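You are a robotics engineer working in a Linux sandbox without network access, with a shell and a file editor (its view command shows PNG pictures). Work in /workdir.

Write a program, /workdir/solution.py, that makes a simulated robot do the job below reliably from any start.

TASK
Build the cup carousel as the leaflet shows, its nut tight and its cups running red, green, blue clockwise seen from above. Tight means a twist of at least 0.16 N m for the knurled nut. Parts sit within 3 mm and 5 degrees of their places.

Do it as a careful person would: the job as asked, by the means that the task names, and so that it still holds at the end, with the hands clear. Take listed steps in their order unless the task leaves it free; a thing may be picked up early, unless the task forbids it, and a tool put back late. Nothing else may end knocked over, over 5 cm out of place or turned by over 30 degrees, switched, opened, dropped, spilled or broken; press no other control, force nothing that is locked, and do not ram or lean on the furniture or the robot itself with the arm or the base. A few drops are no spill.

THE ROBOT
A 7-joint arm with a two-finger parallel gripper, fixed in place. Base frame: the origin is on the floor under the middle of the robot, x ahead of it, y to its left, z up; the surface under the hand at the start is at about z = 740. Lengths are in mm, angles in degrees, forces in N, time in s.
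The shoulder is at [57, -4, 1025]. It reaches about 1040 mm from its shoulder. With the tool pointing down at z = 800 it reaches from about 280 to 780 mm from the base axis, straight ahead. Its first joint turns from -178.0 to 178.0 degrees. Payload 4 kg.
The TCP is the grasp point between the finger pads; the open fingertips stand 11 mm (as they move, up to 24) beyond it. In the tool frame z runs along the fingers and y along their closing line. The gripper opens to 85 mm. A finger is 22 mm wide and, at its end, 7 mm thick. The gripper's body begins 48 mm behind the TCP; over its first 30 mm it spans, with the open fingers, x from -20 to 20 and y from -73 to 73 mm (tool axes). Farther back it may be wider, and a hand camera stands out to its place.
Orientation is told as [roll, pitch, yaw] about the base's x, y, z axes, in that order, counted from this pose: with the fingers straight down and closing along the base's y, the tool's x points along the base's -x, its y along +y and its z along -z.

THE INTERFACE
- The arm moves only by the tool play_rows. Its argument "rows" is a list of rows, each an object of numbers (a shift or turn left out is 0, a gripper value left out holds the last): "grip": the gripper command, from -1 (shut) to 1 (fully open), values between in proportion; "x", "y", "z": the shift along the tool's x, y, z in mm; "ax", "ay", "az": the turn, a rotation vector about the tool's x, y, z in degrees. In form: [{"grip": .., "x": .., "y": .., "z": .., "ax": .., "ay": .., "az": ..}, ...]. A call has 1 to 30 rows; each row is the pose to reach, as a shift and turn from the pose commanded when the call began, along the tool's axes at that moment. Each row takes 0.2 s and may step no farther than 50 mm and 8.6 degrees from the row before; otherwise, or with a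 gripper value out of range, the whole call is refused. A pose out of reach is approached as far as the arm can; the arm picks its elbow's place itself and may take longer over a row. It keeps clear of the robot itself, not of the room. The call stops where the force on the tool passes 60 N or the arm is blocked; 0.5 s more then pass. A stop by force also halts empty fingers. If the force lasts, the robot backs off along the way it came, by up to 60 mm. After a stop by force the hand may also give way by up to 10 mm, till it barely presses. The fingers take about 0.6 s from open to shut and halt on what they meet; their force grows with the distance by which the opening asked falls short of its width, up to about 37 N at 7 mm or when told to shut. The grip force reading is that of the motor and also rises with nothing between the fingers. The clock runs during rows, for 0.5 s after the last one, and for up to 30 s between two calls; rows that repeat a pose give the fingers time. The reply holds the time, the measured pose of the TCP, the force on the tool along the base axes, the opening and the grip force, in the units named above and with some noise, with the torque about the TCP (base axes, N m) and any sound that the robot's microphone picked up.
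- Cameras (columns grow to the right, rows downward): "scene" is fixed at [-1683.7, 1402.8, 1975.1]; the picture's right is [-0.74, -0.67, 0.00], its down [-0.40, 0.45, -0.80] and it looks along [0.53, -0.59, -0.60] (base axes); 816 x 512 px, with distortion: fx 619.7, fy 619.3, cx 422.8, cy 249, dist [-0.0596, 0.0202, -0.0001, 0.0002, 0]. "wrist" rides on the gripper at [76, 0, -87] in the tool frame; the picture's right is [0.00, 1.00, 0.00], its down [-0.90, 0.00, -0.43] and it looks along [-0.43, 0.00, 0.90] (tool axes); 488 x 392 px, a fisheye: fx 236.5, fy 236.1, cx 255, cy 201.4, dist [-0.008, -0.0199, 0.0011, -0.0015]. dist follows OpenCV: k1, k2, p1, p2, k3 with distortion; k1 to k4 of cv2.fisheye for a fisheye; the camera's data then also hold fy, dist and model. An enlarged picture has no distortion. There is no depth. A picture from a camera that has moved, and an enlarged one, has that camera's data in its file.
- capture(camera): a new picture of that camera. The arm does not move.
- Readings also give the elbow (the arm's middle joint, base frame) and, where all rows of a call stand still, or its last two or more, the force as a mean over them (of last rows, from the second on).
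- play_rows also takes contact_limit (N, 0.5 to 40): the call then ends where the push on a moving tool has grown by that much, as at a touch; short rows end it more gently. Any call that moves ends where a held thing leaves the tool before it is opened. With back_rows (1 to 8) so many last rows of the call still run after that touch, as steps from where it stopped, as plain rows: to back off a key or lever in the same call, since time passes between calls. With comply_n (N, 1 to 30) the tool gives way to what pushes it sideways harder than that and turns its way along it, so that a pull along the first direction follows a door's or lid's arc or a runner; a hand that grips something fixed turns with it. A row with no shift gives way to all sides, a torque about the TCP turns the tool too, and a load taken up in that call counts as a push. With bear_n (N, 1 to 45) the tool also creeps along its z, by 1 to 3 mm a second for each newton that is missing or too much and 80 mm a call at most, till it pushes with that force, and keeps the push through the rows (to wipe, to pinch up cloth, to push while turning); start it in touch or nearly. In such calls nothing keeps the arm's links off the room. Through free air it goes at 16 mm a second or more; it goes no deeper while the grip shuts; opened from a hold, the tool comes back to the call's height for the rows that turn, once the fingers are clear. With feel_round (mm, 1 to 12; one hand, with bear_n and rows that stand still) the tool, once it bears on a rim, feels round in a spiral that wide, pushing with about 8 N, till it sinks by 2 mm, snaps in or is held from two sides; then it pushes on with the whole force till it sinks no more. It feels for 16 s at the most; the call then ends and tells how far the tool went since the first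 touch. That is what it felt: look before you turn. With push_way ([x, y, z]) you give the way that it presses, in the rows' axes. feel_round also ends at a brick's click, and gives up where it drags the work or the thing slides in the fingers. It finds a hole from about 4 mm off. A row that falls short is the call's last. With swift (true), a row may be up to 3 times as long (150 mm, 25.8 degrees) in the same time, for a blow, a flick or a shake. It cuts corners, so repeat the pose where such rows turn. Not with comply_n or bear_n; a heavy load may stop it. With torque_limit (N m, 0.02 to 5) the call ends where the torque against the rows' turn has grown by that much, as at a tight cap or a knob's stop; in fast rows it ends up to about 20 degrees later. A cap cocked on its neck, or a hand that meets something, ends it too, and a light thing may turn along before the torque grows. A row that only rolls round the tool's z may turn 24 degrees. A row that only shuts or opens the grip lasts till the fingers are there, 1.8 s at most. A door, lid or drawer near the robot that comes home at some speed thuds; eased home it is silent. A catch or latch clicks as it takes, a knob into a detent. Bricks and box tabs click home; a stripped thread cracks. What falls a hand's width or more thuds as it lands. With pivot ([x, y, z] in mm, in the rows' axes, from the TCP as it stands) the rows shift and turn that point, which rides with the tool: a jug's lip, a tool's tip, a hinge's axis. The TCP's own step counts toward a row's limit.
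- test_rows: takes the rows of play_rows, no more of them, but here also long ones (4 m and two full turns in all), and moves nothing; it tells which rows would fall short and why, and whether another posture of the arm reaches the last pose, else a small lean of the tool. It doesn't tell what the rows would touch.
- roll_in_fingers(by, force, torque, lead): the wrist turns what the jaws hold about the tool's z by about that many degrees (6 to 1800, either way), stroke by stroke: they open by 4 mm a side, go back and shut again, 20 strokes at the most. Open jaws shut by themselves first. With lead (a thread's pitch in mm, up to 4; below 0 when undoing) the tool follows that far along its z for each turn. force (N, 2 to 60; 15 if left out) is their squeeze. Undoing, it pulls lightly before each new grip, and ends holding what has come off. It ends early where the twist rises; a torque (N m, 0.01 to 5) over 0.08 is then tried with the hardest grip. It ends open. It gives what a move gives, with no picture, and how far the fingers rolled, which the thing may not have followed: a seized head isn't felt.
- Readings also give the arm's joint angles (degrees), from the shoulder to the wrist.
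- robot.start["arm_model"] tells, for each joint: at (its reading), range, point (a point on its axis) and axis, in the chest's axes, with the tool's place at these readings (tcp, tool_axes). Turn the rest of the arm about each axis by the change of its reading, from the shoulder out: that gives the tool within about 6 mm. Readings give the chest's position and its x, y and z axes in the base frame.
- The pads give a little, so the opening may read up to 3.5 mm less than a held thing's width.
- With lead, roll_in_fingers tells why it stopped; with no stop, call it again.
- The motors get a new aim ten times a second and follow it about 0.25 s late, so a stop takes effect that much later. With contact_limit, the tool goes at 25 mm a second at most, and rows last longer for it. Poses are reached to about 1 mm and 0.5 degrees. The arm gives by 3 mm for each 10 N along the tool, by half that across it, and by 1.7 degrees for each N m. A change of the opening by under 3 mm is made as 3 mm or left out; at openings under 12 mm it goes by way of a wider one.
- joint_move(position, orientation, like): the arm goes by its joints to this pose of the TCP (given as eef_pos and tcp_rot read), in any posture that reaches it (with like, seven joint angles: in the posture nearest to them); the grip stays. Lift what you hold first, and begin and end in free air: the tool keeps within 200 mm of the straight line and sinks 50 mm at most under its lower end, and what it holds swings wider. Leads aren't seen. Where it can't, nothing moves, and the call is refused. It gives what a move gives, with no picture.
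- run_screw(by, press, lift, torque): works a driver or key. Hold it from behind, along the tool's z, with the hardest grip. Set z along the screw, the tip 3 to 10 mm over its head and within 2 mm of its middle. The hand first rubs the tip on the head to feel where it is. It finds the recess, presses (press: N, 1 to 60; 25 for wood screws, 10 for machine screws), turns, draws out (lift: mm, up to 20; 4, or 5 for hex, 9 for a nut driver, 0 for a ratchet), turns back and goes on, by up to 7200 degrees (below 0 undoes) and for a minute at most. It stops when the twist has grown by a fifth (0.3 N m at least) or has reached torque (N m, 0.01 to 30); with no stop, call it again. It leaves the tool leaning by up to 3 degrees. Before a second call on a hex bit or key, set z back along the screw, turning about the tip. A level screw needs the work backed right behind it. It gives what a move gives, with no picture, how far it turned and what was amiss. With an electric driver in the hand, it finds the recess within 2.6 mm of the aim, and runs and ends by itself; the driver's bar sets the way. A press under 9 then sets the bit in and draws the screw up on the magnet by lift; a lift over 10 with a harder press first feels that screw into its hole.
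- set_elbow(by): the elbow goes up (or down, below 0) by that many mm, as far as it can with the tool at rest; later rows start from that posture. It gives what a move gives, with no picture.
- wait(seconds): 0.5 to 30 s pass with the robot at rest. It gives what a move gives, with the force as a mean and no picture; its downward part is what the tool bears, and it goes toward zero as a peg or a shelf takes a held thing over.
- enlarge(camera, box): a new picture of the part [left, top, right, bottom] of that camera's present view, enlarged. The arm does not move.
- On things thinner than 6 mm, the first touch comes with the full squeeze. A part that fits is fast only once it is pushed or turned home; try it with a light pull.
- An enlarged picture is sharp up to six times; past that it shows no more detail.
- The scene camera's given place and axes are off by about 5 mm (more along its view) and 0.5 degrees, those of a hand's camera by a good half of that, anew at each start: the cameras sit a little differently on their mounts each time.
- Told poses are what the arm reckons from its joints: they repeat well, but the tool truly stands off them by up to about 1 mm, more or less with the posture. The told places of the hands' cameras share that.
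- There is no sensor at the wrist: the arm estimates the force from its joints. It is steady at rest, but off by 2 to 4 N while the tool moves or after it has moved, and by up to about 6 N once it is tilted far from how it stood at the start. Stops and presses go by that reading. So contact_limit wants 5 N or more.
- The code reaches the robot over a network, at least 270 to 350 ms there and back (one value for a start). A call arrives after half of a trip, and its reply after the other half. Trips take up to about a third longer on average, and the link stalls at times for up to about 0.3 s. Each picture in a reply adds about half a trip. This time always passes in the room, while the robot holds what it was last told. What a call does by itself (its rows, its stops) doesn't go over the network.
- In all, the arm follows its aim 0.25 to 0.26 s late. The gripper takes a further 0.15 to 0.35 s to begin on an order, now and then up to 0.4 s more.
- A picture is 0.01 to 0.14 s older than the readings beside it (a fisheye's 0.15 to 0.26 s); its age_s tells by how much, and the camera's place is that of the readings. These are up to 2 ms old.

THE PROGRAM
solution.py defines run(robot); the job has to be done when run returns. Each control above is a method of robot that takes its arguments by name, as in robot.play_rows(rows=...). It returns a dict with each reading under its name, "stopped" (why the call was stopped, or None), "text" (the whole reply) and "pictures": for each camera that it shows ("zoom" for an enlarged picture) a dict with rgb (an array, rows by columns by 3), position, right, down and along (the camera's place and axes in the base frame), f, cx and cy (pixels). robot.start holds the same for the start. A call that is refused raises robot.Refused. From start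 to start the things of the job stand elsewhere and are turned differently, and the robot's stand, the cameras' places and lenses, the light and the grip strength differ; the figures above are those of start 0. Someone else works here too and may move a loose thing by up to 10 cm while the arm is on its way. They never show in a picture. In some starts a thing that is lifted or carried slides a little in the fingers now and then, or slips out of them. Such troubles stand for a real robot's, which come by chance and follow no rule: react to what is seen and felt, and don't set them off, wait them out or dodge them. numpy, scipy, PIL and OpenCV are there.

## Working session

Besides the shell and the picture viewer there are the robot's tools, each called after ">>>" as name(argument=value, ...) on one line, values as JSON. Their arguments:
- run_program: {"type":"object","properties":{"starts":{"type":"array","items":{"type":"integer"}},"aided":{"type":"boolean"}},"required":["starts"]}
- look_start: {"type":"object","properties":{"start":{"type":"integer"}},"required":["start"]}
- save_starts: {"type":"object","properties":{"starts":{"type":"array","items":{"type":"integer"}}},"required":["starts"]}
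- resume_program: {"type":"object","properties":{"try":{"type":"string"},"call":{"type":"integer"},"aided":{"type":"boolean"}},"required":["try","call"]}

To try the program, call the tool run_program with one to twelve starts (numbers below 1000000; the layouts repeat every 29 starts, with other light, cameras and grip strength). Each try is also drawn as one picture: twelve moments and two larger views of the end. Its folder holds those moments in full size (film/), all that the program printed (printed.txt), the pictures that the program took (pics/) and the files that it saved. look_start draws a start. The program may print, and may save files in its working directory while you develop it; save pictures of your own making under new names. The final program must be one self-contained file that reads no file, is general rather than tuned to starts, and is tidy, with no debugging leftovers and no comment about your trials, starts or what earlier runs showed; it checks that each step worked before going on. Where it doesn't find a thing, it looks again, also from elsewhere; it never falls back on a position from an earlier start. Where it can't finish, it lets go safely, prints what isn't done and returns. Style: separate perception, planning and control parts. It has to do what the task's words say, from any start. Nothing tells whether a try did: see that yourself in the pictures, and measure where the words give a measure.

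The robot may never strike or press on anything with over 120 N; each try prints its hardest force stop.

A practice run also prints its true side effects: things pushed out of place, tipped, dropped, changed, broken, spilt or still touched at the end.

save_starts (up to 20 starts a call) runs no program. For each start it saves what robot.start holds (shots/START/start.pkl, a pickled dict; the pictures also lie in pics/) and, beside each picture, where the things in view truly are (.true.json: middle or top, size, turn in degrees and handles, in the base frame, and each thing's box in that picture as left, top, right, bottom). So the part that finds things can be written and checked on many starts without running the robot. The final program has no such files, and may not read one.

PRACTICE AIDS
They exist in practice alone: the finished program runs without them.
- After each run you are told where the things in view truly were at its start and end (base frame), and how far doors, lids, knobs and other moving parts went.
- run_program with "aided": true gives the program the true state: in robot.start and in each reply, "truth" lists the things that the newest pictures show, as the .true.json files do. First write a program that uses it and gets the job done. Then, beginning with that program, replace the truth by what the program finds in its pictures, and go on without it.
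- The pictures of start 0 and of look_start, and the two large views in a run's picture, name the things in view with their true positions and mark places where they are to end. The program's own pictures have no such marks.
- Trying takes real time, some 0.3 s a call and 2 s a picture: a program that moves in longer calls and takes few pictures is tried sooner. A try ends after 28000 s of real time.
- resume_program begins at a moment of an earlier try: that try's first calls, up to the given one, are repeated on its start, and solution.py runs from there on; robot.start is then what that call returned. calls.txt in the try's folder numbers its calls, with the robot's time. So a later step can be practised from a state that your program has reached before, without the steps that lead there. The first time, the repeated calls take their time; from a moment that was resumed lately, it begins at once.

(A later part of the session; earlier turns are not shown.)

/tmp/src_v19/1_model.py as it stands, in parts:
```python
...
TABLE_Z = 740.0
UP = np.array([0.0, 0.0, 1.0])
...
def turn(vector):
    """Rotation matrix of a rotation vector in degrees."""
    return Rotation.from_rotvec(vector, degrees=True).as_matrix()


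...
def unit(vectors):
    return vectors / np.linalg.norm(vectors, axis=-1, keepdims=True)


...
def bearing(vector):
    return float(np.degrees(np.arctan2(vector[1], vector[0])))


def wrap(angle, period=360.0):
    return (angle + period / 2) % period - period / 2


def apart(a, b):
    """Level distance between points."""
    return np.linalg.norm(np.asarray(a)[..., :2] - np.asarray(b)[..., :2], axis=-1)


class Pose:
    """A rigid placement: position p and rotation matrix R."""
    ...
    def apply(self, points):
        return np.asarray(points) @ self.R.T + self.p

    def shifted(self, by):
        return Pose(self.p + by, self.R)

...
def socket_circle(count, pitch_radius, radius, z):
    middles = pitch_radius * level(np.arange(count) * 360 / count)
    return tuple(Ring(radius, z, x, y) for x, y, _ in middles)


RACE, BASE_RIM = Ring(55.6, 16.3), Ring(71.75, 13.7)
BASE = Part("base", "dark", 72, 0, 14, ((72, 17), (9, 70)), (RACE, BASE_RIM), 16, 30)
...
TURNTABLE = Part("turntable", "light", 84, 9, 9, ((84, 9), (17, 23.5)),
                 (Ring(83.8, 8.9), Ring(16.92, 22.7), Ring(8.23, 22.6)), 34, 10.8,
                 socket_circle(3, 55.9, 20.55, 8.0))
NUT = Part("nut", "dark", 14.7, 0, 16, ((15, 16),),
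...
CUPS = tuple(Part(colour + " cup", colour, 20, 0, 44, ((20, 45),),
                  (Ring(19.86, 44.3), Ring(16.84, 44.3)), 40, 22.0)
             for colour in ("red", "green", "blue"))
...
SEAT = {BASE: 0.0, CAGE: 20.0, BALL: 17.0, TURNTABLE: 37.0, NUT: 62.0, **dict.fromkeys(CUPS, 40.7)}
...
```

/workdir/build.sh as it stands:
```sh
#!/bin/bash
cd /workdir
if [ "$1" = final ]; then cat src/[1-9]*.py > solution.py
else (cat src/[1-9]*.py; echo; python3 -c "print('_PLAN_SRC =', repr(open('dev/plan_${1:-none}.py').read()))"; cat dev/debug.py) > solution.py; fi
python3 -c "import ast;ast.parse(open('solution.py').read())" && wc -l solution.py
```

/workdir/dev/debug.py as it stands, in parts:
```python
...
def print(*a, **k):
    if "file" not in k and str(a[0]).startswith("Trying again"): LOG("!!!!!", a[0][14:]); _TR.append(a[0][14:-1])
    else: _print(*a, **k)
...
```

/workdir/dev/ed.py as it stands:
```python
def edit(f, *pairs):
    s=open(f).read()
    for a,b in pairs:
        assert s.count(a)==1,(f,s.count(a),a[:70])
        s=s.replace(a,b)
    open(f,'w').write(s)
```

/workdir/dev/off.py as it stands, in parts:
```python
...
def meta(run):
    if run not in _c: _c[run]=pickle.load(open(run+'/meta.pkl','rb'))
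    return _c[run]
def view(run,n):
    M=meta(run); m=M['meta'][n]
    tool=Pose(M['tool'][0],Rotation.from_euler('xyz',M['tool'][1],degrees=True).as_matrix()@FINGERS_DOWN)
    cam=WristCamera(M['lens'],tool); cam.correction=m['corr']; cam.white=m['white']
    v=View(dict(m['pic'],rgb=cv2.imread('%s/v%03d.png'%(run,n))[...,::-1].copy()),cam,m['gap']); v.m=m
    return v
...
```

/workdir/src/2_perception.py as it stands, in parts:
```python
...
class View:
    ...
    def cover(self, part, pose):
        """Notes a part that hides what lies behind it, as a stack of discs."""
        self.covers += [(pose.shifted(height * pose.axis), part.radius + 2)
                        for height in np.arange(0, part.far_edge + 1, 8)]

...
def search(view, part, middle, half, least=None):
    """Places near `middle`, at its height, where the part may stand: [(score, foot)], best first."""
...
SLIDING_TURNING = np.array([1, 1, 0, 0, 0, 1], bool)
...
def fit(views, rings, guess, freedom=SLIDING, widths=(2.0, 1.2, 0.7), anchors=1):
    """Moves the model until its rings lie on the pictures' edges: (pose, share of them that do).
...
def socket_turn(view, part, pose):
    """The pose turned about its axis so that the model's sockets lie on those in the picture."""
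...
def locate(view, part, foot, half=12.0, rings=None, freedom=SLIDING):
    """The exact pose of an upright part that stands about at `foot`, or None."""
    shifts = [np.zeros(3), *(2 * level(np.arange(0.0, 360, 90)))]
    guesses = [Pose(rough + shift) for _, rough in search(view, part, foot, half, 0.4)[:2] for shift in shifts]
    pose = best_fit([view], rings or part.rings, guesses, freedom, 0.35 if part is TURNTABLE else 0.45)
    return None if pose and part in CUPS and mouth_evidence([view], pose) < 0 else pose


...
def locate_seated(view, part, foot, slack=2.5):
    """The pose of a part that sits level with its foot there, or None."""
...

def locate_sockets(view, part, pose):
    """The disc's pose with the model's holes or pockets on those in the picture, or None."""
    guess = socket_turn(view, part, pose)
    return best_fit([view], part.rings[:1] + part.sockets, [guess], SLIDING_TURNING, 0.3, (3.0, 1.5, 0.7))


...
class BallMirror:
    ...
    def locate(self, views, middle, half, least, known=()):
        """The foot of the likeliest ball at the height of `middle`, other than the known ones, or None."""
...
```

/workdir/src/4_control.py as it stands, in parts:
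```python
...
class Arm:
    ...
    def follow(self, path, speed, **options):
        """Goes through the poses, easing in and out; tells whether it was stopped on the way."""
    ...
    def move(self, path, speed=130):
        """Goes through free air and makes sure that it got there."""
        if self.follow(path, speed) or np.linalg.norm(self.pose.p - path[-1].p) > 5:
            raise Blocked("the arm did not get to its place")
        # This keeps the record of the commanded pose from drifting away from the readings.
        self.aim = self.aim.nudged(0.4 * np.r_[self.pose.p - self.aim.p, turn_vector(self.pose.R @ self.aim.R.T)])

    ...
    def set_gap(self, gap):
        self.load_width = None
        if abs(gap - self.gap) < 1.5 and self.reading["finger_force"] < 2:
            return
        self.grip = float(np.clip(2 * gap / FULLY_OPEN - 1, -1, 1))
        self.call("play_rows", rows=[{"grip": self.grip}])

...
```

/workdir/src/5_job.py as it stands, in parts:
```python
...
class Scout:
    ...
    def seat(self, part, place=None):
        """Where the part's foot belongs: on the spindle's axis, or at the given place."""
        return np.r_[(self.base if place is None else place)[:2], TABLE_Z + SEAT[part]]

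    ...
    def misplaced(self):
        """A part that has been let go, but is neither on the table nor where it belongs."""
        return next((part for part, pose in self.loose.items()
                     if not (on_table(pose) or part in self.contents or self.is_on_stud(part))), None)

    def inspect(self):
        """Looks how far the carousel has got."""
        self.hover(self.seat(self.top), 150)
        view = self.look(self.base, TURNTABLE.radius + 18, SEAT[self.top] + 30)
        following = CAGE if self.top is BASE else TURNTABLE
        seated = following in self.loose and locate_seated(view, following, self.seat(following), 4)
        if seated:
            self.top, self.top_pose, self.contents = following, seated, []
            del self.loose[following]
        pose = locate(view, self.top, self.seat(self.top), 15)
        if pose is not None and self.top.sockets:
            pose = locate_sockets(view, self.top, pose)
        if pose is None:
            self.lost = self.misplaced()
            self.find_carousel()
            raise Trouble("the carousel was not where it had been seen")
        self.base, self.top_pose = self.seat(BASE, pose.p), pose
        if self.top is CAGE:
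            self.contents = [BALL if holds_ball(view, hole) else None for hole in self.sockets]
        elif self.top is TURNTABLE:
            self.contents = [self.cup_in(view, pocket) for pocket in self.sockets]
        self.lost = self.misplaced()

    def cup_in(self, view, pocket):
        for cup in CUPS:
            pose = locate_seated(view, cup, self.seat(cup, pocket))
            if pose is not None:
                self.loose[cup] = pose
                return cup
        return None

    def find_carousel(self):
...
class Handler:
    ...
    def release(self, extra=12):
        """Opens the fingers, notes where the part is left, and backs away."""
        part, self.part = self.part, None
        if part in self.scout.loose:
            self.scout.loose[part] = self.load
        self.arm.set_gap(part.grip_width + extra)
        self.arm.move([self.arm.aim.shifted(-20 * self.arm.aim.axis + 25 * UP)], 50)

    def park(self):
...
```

```bash
cd /workdir; cp -r src /tmp/src_v20; cat > /tmp/e.py <<'EOF'
import sys; sys.path.insert(0,'dev')
from ed import edit
edit('src/2_perception.py',
('''def locate_sockets(view, part, pose):
    """The disc's pose with the model's holes or pockets on those in the picture, or None."""
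    guess = socket_turn(view, part, pose)
''','''def locate_cups(view, turntable):
    """The cups that sit in the pockets of a turntable at this pose, each with its own pose."""
    middle, seated = np.r_[turntable.p[:2], TABLE_Z + SEAT[CUPS[0]]], {}
    for cup in CUPS:
        for _, foot in search(view, cup, middle, POCKET_CIRCLE + 8, 0.4)[:2]:
            pose = locate_seated(view, cup, middle + POCKET_CIRCLE * unit(foot - middle))
            if pose is not None:
                seated.setdefault(cup, pose)
    return seated


def locate_sockets(view, part, pose, cups):
    """The disc's pose with the model's holes or pockets on those in the picture, or None.

    Cups hide the pockets that they sit in, but tell by their places how the disc is turned.
    """
    for cup, seated in cups.items():
        view.cover(cup, seated)
    turned = (Pose(pose.p, turn(bearing(seated.p - pose.p) * UP)) for seated in cups.values())
    guess = next(turned, None) or socket_turn(view, part, pose)
'''))
edit('src/1_model.py',
('''RACE, BASE_RIM = Ring''','''POCKET_CIRCLE = 55.9
RACE, BASE_RIM = Ring'''),
('socket_circle(3, 55.9, 20.55, 8.0)','socket_circle(3, POCKET_CIRCLE, 20.55, 8.0)'))
edit('src/5_job.py',
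('''        if pose is not None and self.top.sockets:
            pose = locate_sockets(view, self.top, pose)
''','''        cups = locate_cups(view, pose) if pose is not None and self.top is TURNTABLE else {}
        if pose is not None and self.top.sockets:
            pose = locate_sockets(view, self.top, pose, cups)
'''),
('''            self.contents = [self.cup_in(view, pocket) for pocket in self.sockets]
        self.lost = self.misplaced()

    def cup_in(self, view, pocket):
        for cup in CUPS:
            pose = locate_seated(view, cup, self.seat(cup, pocket))
            if pose is not None:
                self.loose[cup] = pose
                return cup
        return None
''','''            self.loose.update(cups)
            self.contents = [next((cup for cup in cups if apart(cups[cup].p, pocket) < 3), None)
                             for pocket in self.sockets]
        self.lost = self.misplaced()
'''),
('''        self.arm.set_gap(part.grip_width + extra)
        self.arm.move([self.arm.aim.shifted(-20 * self.arm.aim.axis + 25 * UP)], 50)
''','''        self.arm.set_gap(part.grip_width + extra)
        self.arm.follow([self.arm.aim.shifted(-20 * self.arm.aim.axis + 25 * UP)], 50)
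'''))
EOF
python3 /tmp/e.py; grep -n "TEXT\|^#\|!!!!" runs/033_start1087/log.txt | grep -B9 -A6 "!!!!!" | cut -c1-260 | head -60
python3 - <<'EOF'
import sys; sys.path.insert(0,'dev')
from off import *
M=meta('runs/033_start1090')['meta']
print(M[414]['truth'])
EOF
```

```text
62:#37 80.8 play {'rows': 10} [437.0, 597.2, 789.9] F [-3.6, -2.4, -6.7] g 28.4 26.0 j [56, 55, -4, 73, 7, 30, -7]  move<carry<bring_over<mount_disc
63:#38 PIC [133, 121, 375, 355] look<measure_grip<check_grip<bring_over<mount_disc
71:#39 85.4 play {'rows': 15} [545.1, 489.2, 859.2] F [-2.6, -2.3, -4.9] g 28.4 25.5 j [43, 47, -4, 75, 5, 36, -3]  move<bring_over<mount_disc
72:#40 PIC [135, 122, 375, 355] look<measure_grip<check_grip<bring_over<mount_disc
80:#41 87.6 play {'rows': 3} [545.6, 489.4, 846.3] F [-0.4, -1.3, -5.2] g 28.4 25.6 j [44, 48, -4, 75, 5, 36, -4]  move<settle<set_onto<mount_disc
81:#42 89.1 play {'rows': 3} [545.8, 489.5, 846.8] F [-0.2, -1.3, -5.3] g 28.4 25.9 j [44, 48, -4, 74, 5, 36, -4]  move<settle<set_onto<mount_disc
82:#43 93.9 play {'rows': 20, 'contact_limit': 14, 'comply_n': 2} [543.7, 489.2, 794.2] F [1.9, -1.1, -0.7] g 28.4 25.5 j [48, 51, 2, 83, 8, 20, -8]  lower<set_onto<mount_disc
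83:#44 96.2 play {'rows': {'grip': -0.0117647058823529}} [543.8, 489.5, 794.3] F [-1.7, -1.6, 0.8] g 42.4 0.0 j [48, 51, 2, 83, 8, 21, -8]  set_gap<release<mount_disc<_build
84:#45 98.3 play {'rows': 6} [533.6, 483.5, 836.2] F [-2.8, -1.4, -0.1] g 42.4 0.0 j [48, 46, 2, 84, 8, 24, -8]  move<release<mount_disc
85:!!!!! the arm did not get to its place.
86:#46 100.2 play {'rows': 5} [533.6, 483.3, 881.6] F [-4.3, -1.9, -0.7] g 42.4 0.0 j [48, 42, 1, 82, 7, 30, -7]  rise<recover<_build
87:#47 102.3 play {'rows': 6} [533.5, 483.9, 947.1] F [-1.6, -1.6, -1.0] g 42.4 0.1 j [48, 38, 0, 77, 7, 40, -6]  rise<untangle<recover<_build
88:#48 105.7 play {'rows': 13} [486.7, 436.5, 1098.5] F [-0.4, -1.1, 0.2] g 42.4 0.0 j [45, 48, -3, 23, 2, 109, 2]  untangle<recover<_build
89:#49 110.8 join {} [333.0, 278.9, 1099.6] F [-3.3, -0.9, 0.3] g 42.4 0.1 j [42, -10, -3, 113, -1, 47, 1]  untangle<recover<_build
90:#50 114.8 play {'rows': 16} [546.1, 490.2, 890.3] F [-3.4, -2.1, -1.4] g 42.4 0.0 j [45, 63, 1, 29, -1, 87, 0]  move<travel<hover<inspect
91:#51 116.5 play {'rows': {'grip': 1.0}} [545.8, 490.1, 889.9] F [-3.2, -2.0, -1.3] g 84.8 0.1 j [45, 63, 1, 30, -1, 87, 0]  set_gap<hover<inspect<_build
[{'name': 'carousel base', 'centre': [453.0, 391.0, 775.0], 'size': [143.0, 144.0, 70.0], 'yaw': 12.0, 'tilt': 0, 'foot_top_z': [740.0, 810.0]}, {'name': 'ball cage', 'centre': [453.0, 390.0, 768.0], 'size': [118.0, 118.0, 16.0], 'yaw': -48.0, 'tilt': 0, 'foot_top_z': [760.0, 776.0]}, {'name': 'bearing ball', 'centre': [425.0, 421.0, 767.0], 'size': [20.0, 20.0, 20.0], 'yaw': -92.0, 'tilt': 2, 'foot_top_z': [757.0, 777.0]}, {'name': 'bearing ball', 'centre': [440.0, 350.0, 767.0], 'size': [20.0, 20.0, 20.0], 'yaw': -94.0, 'tilt': 3, 'foot_top_z': [756.0, 777.0]}, {'name': 'bearing ball', 'centre':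 [466.0, 431.0, 767.0], 'size': [20.0, 20.0, 20.0], 'yaw': -87.0, 'tilt': 2, 'foot_top_z': [756.0, 778.0]}, {'name': 'bearing ball', 'centre': [411.0, 382.0, 767.0], 'size': [20.0, 20.0, 20.0], 'yaw': 150.0, 'tilt': 2, 'foot_top_z': [757.0, 777.0]}, {'name': 'bearing ball', 'centre': [494.0, 399.0, 767.0], 'size': [20.0, 20.0, 20.0], 'yaw': 149.0, 'tilt': 5, 'foot_top_z': [756.0, 778.0]}, {'name': 'bearing ball', 'centre': [481.0, 359.0, 767.0], 'size': [20.0, 20.0, 20.0], 'yaw': 152.0, 'tilt': 27, 'foot_top_z': [753.0, 781.0]}, {'name': 'turntable', 'centre': [453.0, 391.0, 789.0], 'size': [168.0, 168.0, 24.0], 'yaw': -78.0, 'tilt': 0, 'foot_top_z': [777.0, 801.0]}, {'name': 'sorting cup', 'centre': [469.0, 444.0, 803.0], 'size': [40.0, 40.0, 45.0], 'yaw': 144.0, 'tilt': 0, 'foot_top_z': [781.0, 826.0]}, {'name': 'sorting cup', 'centre': [490.0, 349.0, 803.0], 'size': [40.0, 40.0, 45.0], 'yaw': -23.0, 'tilt': 0, 'foot_top_z': [781.0, 826.0]}, {'name': 'sorting cup', 'centre': [398.0, 378.0, 803.0], 'size': [40.0, 40.0, 45.0], 'yaw': -65.0, 'tilt': 0, 'foot_top_z': [781.0, 826.0]}, {'name': 'knurled nut', 'centre': [452.0, 390.0, 810.0], 'size': [30.0, 29.0, 16.0], 'yaw': 93.0, 'tilt': 0, 'foot_top_z': [802.0, 818.0]}, {'name': 'ball rest', 'centre': [266.0, 489.0, 747.0], 'size': [128.0, 84.0, 14.0], 'yaw': -70.0, 'tilt': 0, 'foot_top_z': [740.0, 754.0]}, {'name': 'leaflet', 'centre': [752.0, 581.0, 873.0], 'size': [420.0, 193.0, 265.0], 'yaw': -57.0, 'tilt': 0, 'foot_top_z': [740.0, 1005.0]}]
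```

```bash
cd /workdir; cat > /tmp/pock2.py <<'EOF'
import sys; sys.path.insert(0,'dev')
from off import *
from multiprocessing import Pool
import time
def one(run):
    out=[]
    M=meta(run)['meta']
    for n,m in M.items():
        if not m['who'].startswith('look<inspect'): continue
        tt=[t for t in m['truth'] if t['name']=='turntable']
        if not tt or abs(tt[0]['centre'][2]-789)>2: continue
        c=np.array(tt[0]['centre'])
        tc=[t['centre'] for t in m['truth'] if t['name']=='sorting cup' and abs(t['centre'][2]-803)<2 and apart(t['centre'],c)<60]
        v=view(run,n)
        foot=np.r_[m['base'][:2],TABLE_Z+SEAT[TURNTABLE]]
        pose=locate(v,TURNTABLE,foot,15)
        if pose is None: out.append((run,n,'nopose')); continue
        t0=time.process_time()
        cups=locate_cups(v,pose)
        dt=time.process_time()-t0
        s=locate_sockets(v,TURNTABLE,pose,cups)
        if s is None: out.append((run,n,'nosock')); continue
        q=fit([v],TURNTABLE.rings[:1]+TURNTABLE.sockets,s,SLIDING_TURNING,(0.7,))[1]
        socks=s.apply([(r.x,r.y,0) for r in TURNTABLE.sockets])
        if len(cups)!=len(tc): out.append((run,n,'count %d %d'%(len(cups),len(tc))))
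        errs=[apart(socks,p.p).min() for p in cups.values()]
        yaw=wrap(bearing(socks[0]-s.p)-tt[0]['yaw'],120)
        out.append((run,n,(len(cups),max(errs,default=0),q,yaw,dt)))
    return out
if __name__=='__main__':
    runs=sorted(glob.glob('runs/03[0-3]_*'))
    with Pool(2) as p: R=[x for r in p.map(one,runs) for x in r]
    for k in (0,1,2,3):
        a=np.array([r[2] for r in R if not isinstance(r[2],str) and r[2][0]==k])
        print(k,len(a),'cup err',np.percentile(a[:,1],[50,90,100]),'q',np.percentile(a[:,2],[0,10,50]),'yaw',np.percentile(a[:,3],[0,10,50,90,100]),'dt',a[:,4].max())
    print([r for r in R if isinstance(r[2],str)])
EOF
time python3 /tmp/pock2.py
```

```text
0 119 cup err [0. 0. 0.] q [0.83 0.9  0.95] yaw [29.24 29.54 29.97 30.29 30.49] dt 0.024135697000001954
1 57 cup err [0.4  0.65 0.81] q [0.79 0.91 0.98] yaw [29.25 29.43 29.74 30.21 30.41] dt 0.061248310999999944
2 56 cup err [0.64 0.89 1.2 ] q [0.81 0.88 0.96] yaw [29.14 29.39 30.01 30.5  30.66] dt 0.15445455899999994
3 49 cup err [1.16 3.98 5.39] q [0.66 0.81 0.97] yaw [25.42 26.79 29.71 32.47 34.38] dt 0.183116402
[]
real	0m28.902s
user	0m50.752s
sys	0m0.660s
```

```bash
cd /workdir; cat > /tmp/e.py <<'EOF'
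import sys; sys.path.insert(0,'dev')
from ed import edit
edit('src/5_job.py',
('''if apart(cups[cup].p, pocket) < 3), None)''','''if apart(cups[cup].p, pocket) < cup.radius), None)'''))
EOF
python3 /tmp/e.py; cat src/3_planning.py; ./build.sh none
```

```text
# ======================================================================================
# Planning
# ======================================================================================

TRAVEL_HEIGHT = 115.0   # fingertips above the table when the empty hand travels
CLEAR_HEIGHT = 335.0    # and when it has to clear the leaflet as well
LOOK_BACK = 95.0        # how far behind a grip the hand stands to look
TILTS = (0, 8, 15, 22, 30, 38, 45, 52, 60)      # of grips with which a part can be stood up
ODD_TILTS = (75, 90, -90, -105, -120, -128)     # and of those with which it can only be laid down


def hand_rotation(heading, tilt):
    """The camera's side of the hand faces `heading`, and the fingers lean that way by `tilt`."""
    return turn((heading + 180) * UP) @ turn([0, tilt, 0]) @ FINGERS_DOWN


def heading_of(rotation):
    return bearing(rotation[:, 1]) + 90


def excess(value, limit):
    return max(0.0, value - limit)


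class Reach:
    """What the arm can do with its elbow up."""

    def __init__(self, start):
        model = start["arm_model"]
        joints = np.array(model["point"])
        self.shoulder = start["chest position"] + np.r_[joints[0, :2], joints[1, 2]]
        self.upper_arm = np.linalg.norm(joints[3] - joints[1])
        self.forearm = np.linalg.norm(joints[5] - joints[3])
        self.hand = np.linalg.norm(model["tcp"] - joints[5])
        self.span = self.upper_arm + self.forearm

    def azimuth(self, point):
        return bearing(point - self.shoulder)

    def wrist(self, tool):
        return tool.p - self.hand * tool.axis - self.shoulder

    def joints(self, tool):
        """Rough joint angles, with the elbow straight above the line from shoulder to wrist."""
        wrist = self.wrist(tool)
        a, b, c = self.upper_arm, self.forearm, min(np.linalg.norm(wrist), self.span - 0.1)
        rise = np.arctan2(wrist[2], np.hypot(*wrist[:2]))
        upper = rise + np.arccos(np.clip((a * a + c * c - b * b) / (2 * a * c), -1, 1))
        fore = rise - np.arccos(np.clip((b * b + c * c - a * a) / (2 * b * c), -1, 1))
        out = level(bearing(wrist))
        side, along = np.cross(UP, out), np.cos(fore) * out + np.sin(fore) * UP
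        hinge = np.cross(along, tool.axis)
        roll = np.arctan2(np.cross(side, hinge) @ along, side @ hinge)
        spin = np.arctan2(np.cross(hinge, -tool.R[:, 1]) @ tool.axis, hinge @ -tool.R[:, 1])
        bend = np.arccos(np.clip(along @ tool.axis, -1, 1))
        return np.r_[bearing(wrist), np.degrees([np.pi / 2 - upper, 0, upper - fore, -roll, bend, -spin])]

    def strain(self, tool):
        """0 for an easy pose; it grows toward the joints' limits and the straight wrist."""
        stretch = np.linalg.norm(self.wrist(tool))
        *_, roll, bend, spin = self.joints(tool)
        return (0.3 * excess(stretch, self.span - 25) + 10 * excess(stretch, self.span - 11)
                + excess(280, stretch) + 0.4 * excess(25, bend) + excess(bend, 108)
                + 0.2 * excess(abs(roll), 75) + excess(abs(spin), 145))

    def within(self, tool):
        """The pose, drawn toward the shoulder if it is beyond easy reach."""
        wrist = self.wrist(tool)
        furthest = np.sqrt((self.span - 14) ** 2 - wrist[2] ** 2)
        return tool.shifted(-excess(np.hypot(*wrist[:2]), furthest) * level(bearing(wrist)))

    def blend(self, a, b, share):
        """A pose between two others; the hand turns the way that its last joint allows."""
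        headings = [self.azimuth(t.p) + wrap(heading_of(t.R) - self.azimuth(t.p)) for t in (a, b)]
        rests = [turn(-heading * UP) @ t.R for heading, t in zip(headings, (a, b))]
        rest = turn(share * turn_vector(rests[1] @ rests[0].T)) @ rests[0]
        heading = headings[0] + share * (headings[1] - headings[0])
        return Pose(a.p + share * (b.p - a.p), turn(heading * UP) @ rest)


def solids_of(part, pose):
    """Upright cylinders that enclose the part, as rows of x, y, radius and the height of the top."""
    sine, solids = np.sin(np.radians(pose.lean)), []
    for radius, height in part.solids:
        middle = pose.apply([0, 0, height / 2])
        top = middle[2] + abs(pose.axis[2]) * height / 2 + sine * radius
        solids.append((middle[0], middle[1], np.hypot(radius, sine * height / 2), top))
    return solids


def overlaps(points, obstacles, margin):
    """How deep each point lies in each obstacle, from the side and from above."""
    obstacles = np.reshape(obstacles, (-1, 4))
    sideways = obstacles[:, 2] + margin - apart(points[..., None, :], obstacles[:, :2])
    return sideways, obstacles[:, 3] + margin - points[..., None, 2]


def intrusion(points, obstacles, margin):
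    return float(np.minimum(*overlaps(points, obstacles, margin)).max(initial=0))


def lift_needed(points, obstacles, margin):
    sideways, above = overlaps(points, obstacles, margin)
    return float(np.where(sideways > 0, above, 0).max(initial=0))


def grip_on(part, place, heading, tilt):
    """The tool pose for a grip about the part's axis, the fingers closing across their lean.

    With a tilt of -90 or less, the hand comes from the part's other end.
    """
    place, tilt = (turned_over(part, place), tilt + 180) if tilt <= -90 else (place, tilt)
    sine, cosine = np.sin(np.radians(tilt)), np.cos(np.radians(tilt))
    pinch = np.array([-np.clip(20 * sine, -6, 6), 0, tip_reach(part.grip_width) - 4])
    height = part.grip_low + 4 * cosine + (FINGER_HALF_WIDTH - abs(pinch[0])) * abs(sine)
    rotation = turn_onto(UP, place.axis) @ hand_rotation(heading, tilt)
    return Pose(place.p + (BALL.radius if part is BALL else height) * place.axis - rotation @ pinch, rotation)


def easiest_heading(reach, part, place, tilt, obstacles):
    """(cost, heading) of the best way to hold the part at this place with this tilt."""
    azimuth, hand = reach.azimuth(place.p), hand_points(part.grip_width + 14)

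    def cost(offset):
        tool = grip_on(part, place, azimuth + offset, tilt)
        points = tool.apply(hand)
        # The leaflet stands behind the parts and leans back.
        overhang = ((points - place.p) @ level(azimuth) - 0.5 * (points[:, 2] - TABLE_Z)).max()
        return (reach.strain(tool) + reach.strain(tool.shifted(50 * UP - 10 * level(azimuth)))
                + 4 * intrusion(points, obstacles, 6) + 0.5 * intrusion(points, obstacles, 14)
                + 10 * excess(TABLE_Z + 2, points[:, 2].min())
                + 0.2 * excess(overhang, 20) + 0.02 * abs(offset)), azimuth + offset

    return min(map(cost, range(-135, 136, 15)))


def plan_grip(reach, part, place, obstacles, goal=None, tilts=TILTS):
    """(cost, heading, tilt) of a grip that also serves for setting the part down at `goal`."""
    options = []
    for tilt in tilts:
        cost, heading = easiest_heading(reach, part, place, tilt, obstacles)
        if goal is not None:
            cost += easiest_heading(reach, part, Pose(goal), tilt, [])[0]
        cost += (0.3 if part is BALL else 0.1) * abs(tilt) + (0 if tilt in TILTS else 25)
        options.append((cost, heading, tilt))
    return min(options)


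def room_for_fingers(foot, obstacles):
    """A small shift of the grip on a ball, away from whatever the ball has rolled against."""
    beside = [solid for solid in obstacles if solid[3] > foot[2] + BALL.grip_low]
    shifts = [np.zeros(3), *(4 * level(np.arange(0.0, 360, 15)))]
    return min(shifts, key=lambda shift: max(0.0, overlaps(foot + shift, beside, 16)[0].max(initial=0)))


def tool_for(held, foot, rotation):
    """The tool pose, near this rotation, that has the held part upright with its foot there."""
    rotation = turn_onto(rotation @ held.axis, UP) @ rotation
    return Pose(foot - rotation @ held.p, rotation)


def raised(reach, tool, height=TRAVEL_HEIGHT):
    """The pose lifted until all of the hand is this high above the table."""
    lowest = tool.apply(hand_points(0))[:, 2].min()
    return reach.within(tool.shifted(excess(TABLE_Z + height, lowest) * UP))


def relaxed(reach, tool, spin):
    """The pose high above the table with the fingers straight down and the last joint half unwound."""
    rotation = turn(-spin / 2 * UP) @ turn_onto(tool.axis, -UP) @ tool.R
    return raised(reach, Pose(tool.p, rotation), CLEAR_HEIGHT)


def overview(reach, azimuth, distance=390, tilt=30):
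    """A high pose from which the camera sees a wide stretch of the table."""
    spot = np.r_[reach.shoulder[:2], TABLE_Z + CLEAR_HEIGHT + 25] + distance * level(azimuth)
    return Pose(spot, hand_rotation(azimuth, tilt))


def plan_look(reach, target, distance, offset=0):
    """A pose from which the camera looks down on the target, leaning only as far as need be."""
    def option(tilt):
        rotation = hand_rotation(reach.azimuth(target) + offset, tilt)
        wanted = Pose(target - distance * rotation[:, 2], rotation)
        pose = reach.within(wanted)
        return reach.strain(pose) + 0.3 * apart(pose.p, wanted.p) + 0.2 * tilt, tilt, pose

    return min(option(tilt) for tilt in (TILTS if offset == 0 else (0,)))[2]


def plan_look_into(reach, middle, axis):
    """A pose from which the camera looks slantwise at one end of a cup that lies on its side."""
    azimuth = reach.azimuth(middle)
    far_end = level(azimuth + wrap(bearing(axis) - azimuth, 180))
    from_near = Pose(middle - 150 * far_end + 125 * UP, hand_rotation(azimuth, 38))
    from_far = Pose(middle + 150 * far_end - 75 * level(azimuth) + 125 * UP, hand_rotation(azimuth, 0))
    return reach.within(from_near if reach.strain(from_near) < reach.strain(from_far) + 10 else from_far)


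def plan_search(reach, start, table):
    """Spots of the table to look round for something that has rolled away, the nearest first."""
    spots = level_grid(np.r_[start[:2], TABLE_Z], 390, 130).reshape(-1, 3)
    open_table = table.covers(spots[:, None] + 110 * level(np.arange(0.0, 360, 20))).mean(1) > 0.5
    spots = spots[(apart(spots, start) < 1) | (open_table & (apart(spots, reach.shoulder) < reach.span + 20))]
    return spots[np.argsort(apart(spots, start), kind="stable")]


def plan_travel(reach, start, end):
    """Way of the empty hand: up, across above everything on the table, and down."""
    if apart(start.p, end.p) < 12 and np.linalg.norm(turn_vector(start.R.T @ end.R)) < 20:
        return [end]
    first, last = raised(reach, start), raised(reach, end)
    return [reach.within(reach.blend(first, last, share)) for share in np.linspace(0, 1, 25)] + [end]


def carry_height(part):
    """Room under a carried part: enough for it to sag in the fingers, too little for a bad fall."""
    return 8.0 if part is BALL else 20.0 if part in CUPS else 14.0


def plan_carry(reach, start, end, part, held, obstacles, table):
    """Way of the hand with a part: low over bare table, and over other things only if need be."""
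    clearance = carry_height(part)
    rim = part.radius * level(np.arange(0.0, 360, 15))
    load = np.vstack([rim, 0.7 * rim[::2], 0.35 * rim[::4], np.zeros((1, 3))])
    hand = hand_points(part.grip_width)
    shares = np.linspace(0, 1, 31)
    straight = [reach.blend(start, end, share) for share in shares]
    feet = np.array([tool.apply(held.p) for tool in straight])
    across = level(bearing(feet[-1] - feet[0]) + 90)

    def route(bulge, peak):
        aside = bulge * np.interp(shares, [0, peak, 1], [0, 1, 0])[:, None] * across
        tools = [tool.shifted(shift - (foot[2] - TABLE_Z) * UP) for tool, shift, foot in zip(straight, aside, feet)]
        under = np.array([tool.apply(held.p) + load for tool in tools])
        heights = np.array([lift_needed(np.vstack([tool.apply(hand), points]), obstacles, 7)
                            for tool, points in zip(tools, under)])
        unknown = ~table.covers(under).all(1)
        stretches = np.array([np.linalg.norm(reach.wrist(tool)) for tool in tools])
        too_far = np.maximum(stretches - (reach.span - 14), 0) + np.maximum(280 - stretches, 0)
        steps = np.r_[0, apart(under[1:, -1], under[:-1, -1])]
        cost = steps @ (1 + heights / 8 + 30 * unknown + 20 * too_far)
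        return float(cost), tools, np.maximum(heights + clearance - 8, np.where(unknown, 20, clearance))

    detours = [(0, 0.5)] + [(bulge, peak) for bulge in (-120, -80, -40, 40, 80, 120) for peak in (0.3, 0.7)]
    _, tools, heights = min((route(*detour) for detour in detours), key=lambda item: item[0])
    heights[0] = max(heights[0], feet[0, 2] - TABLE_Z + 6)
    heights[-1] = max(heights[-1], feet[-1, 2] - TABLE_Z)
    heights = np.max([heights, np.r_[heights[1:], 0], np.r_[0, heights[:-1]]], axis=0)
    step = max(apart(feet[0], feet[-1]) / len(shares), 1.0)
    ramps = heights - 1.5 * step * np.abs(np.arange(len(shares))[:, None] - np.arange(len(shares)))
    return [tool.shifted(height * UP) for tool, height in zip(tools, ramps.max(1))] + [end]


def climb_start(path, held):
    """How many poses of a carrying path come before its last climb away from the table."""
    return 1 + max((i for i, tool in enumerate(path) if tool.apply(held.p)[2] < TABLE_Z + 25), default=0)


def plan_swing(reach, start, end, height):
    """Way of the hand with a part that it turns as it goes: up to this height, across and down."""
    first, last = (tool.shifted((height - tool.p[2]) * UP) for tool in (start, end))
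    return [reach.within(reach.blend(first, last, share)) for share in np.linspace(0, 1, 25)] + [end]


def plan_lying(reach, part, held, tilt, spot, obstacles):
    """The tool pose that has the held part on its side at `spot`, ready for a grip that stands it up."""
    def option(offset):
        rotation = hand_rotation(reach.azimuth(spot) + offset, tilt - 90 * np.sign(tilt))
        tool = Pose(spot + part.radius * UP - rotation @ held.apply(part.height / 2 * UP), rotation)
        next_grip = plan_grip(reach, part, tool @ held, obstacles, None, TILTS[-1:])[0]
        crowding = intrusion(tool.apply(hand_points(FULLY_OPEN)), obstacles, 8)
        return reach.strain(tool) + 4 * crowding + next_grip, offset, tool

    return min(map(option, (-120, -105, -90, -75, -60, 60, 75, 90, 105, 120)))[2]


def plan_parking(reach, part, foot, obstacles, table):
    """A bare spot on the table near `foot`, if possible within reach from straight above."""
    spots = level_grid(np.r_[foot[:2], TABLE_Z], 420, 10).reshape(-1, 3)
    rim = level(np.arange(0.0, 360, 30))
    clearance = -overlaps(spots, obstacles, part.radius)[0].max(1)
    free = (clearance > 4) & table.covers(spots) & table.covers(spots[:, None] + (part.radius + 4) * rim).all(1)
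    if not free.any():
        raise GiveUp("there is no free spot to set the %s down" % part.name)
    near_edge = ~table.covers(spots[:, None] + (part.radius + 25) * rim)
    distance = apart(spots, reach.shoulder)
    cost = (apart(spots, foot) + 15 * np.maximum(30 - clearance, 0) + 40 * near_edge.sum(1)
            + 5 * np.maximum(distance - (reach.span - 50), 0) + 5 * np.maximum(420 - distance, 0))
    return spots[free][cost[free].argmin()]


def plan_drag(reach, foot, obstacles, table):
    """A shift over bare table that brings the base's stud within easy reach from above, or None."""
    azimuth = reach.azimuth(foot)

    def strain(spot):
        return reach.strain(grip_on(NUT, Pose(spot + STUD_TOP * UP), azimuth, 0))

    def cost(shift):
        spot, way = foot + shift, foot + np.linspace(0, 1, 8)[:, None] * shift
        crowding = (overlaps(way[1:], obstacles, BASE.radius + 4)[0].max(initial=0)
                    + overlaps(spot, obstacles, TURNTABLE.radius + 3)[0].max(initial=0))
        off_table = ~table.covers(spot + 0.8 * BASE.radius * level(np.arange(0.0, 360, 30)))
        # The base lags a little behind the hand that draws it.
        return (strain(spot - 8 * unit(shift)) + 20 * crowding + 30 * off_table.sum()
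                + 0.05 * np.linalg.norm(shift))

    if strain(foot) < 5:
        return None
    best = min((length * level(azimuth + offset) for length in range(20, 151, 10)
                for offset in range(110, 251, 10)), key=cost)
    return best if cost(best) < strain(foot) else None


def plan_pockets(reach, pockets, contents):
    """The pockets for red, green and blue. The list runs counter-clockwise, so they count down."""
    def merit(red):
        right = sum(contents[red - rank] is cup for rank, cup in enumerate(CUPS))
        return right, apart(pockets[red], reach.shoulder)

    red = max(range(3), key=merit)
    return [(red - rank) % 3 for rank in range(3)]
1979 solution.py
```

```bash
cd /workdir; ./build.sh final; python3 -m pyflakes solution.py 2>&1 | head; awk 'length>119' solution.py | wc -l
```

```text
1884 solution.py
python3.13: No module named pyflakes
0
```

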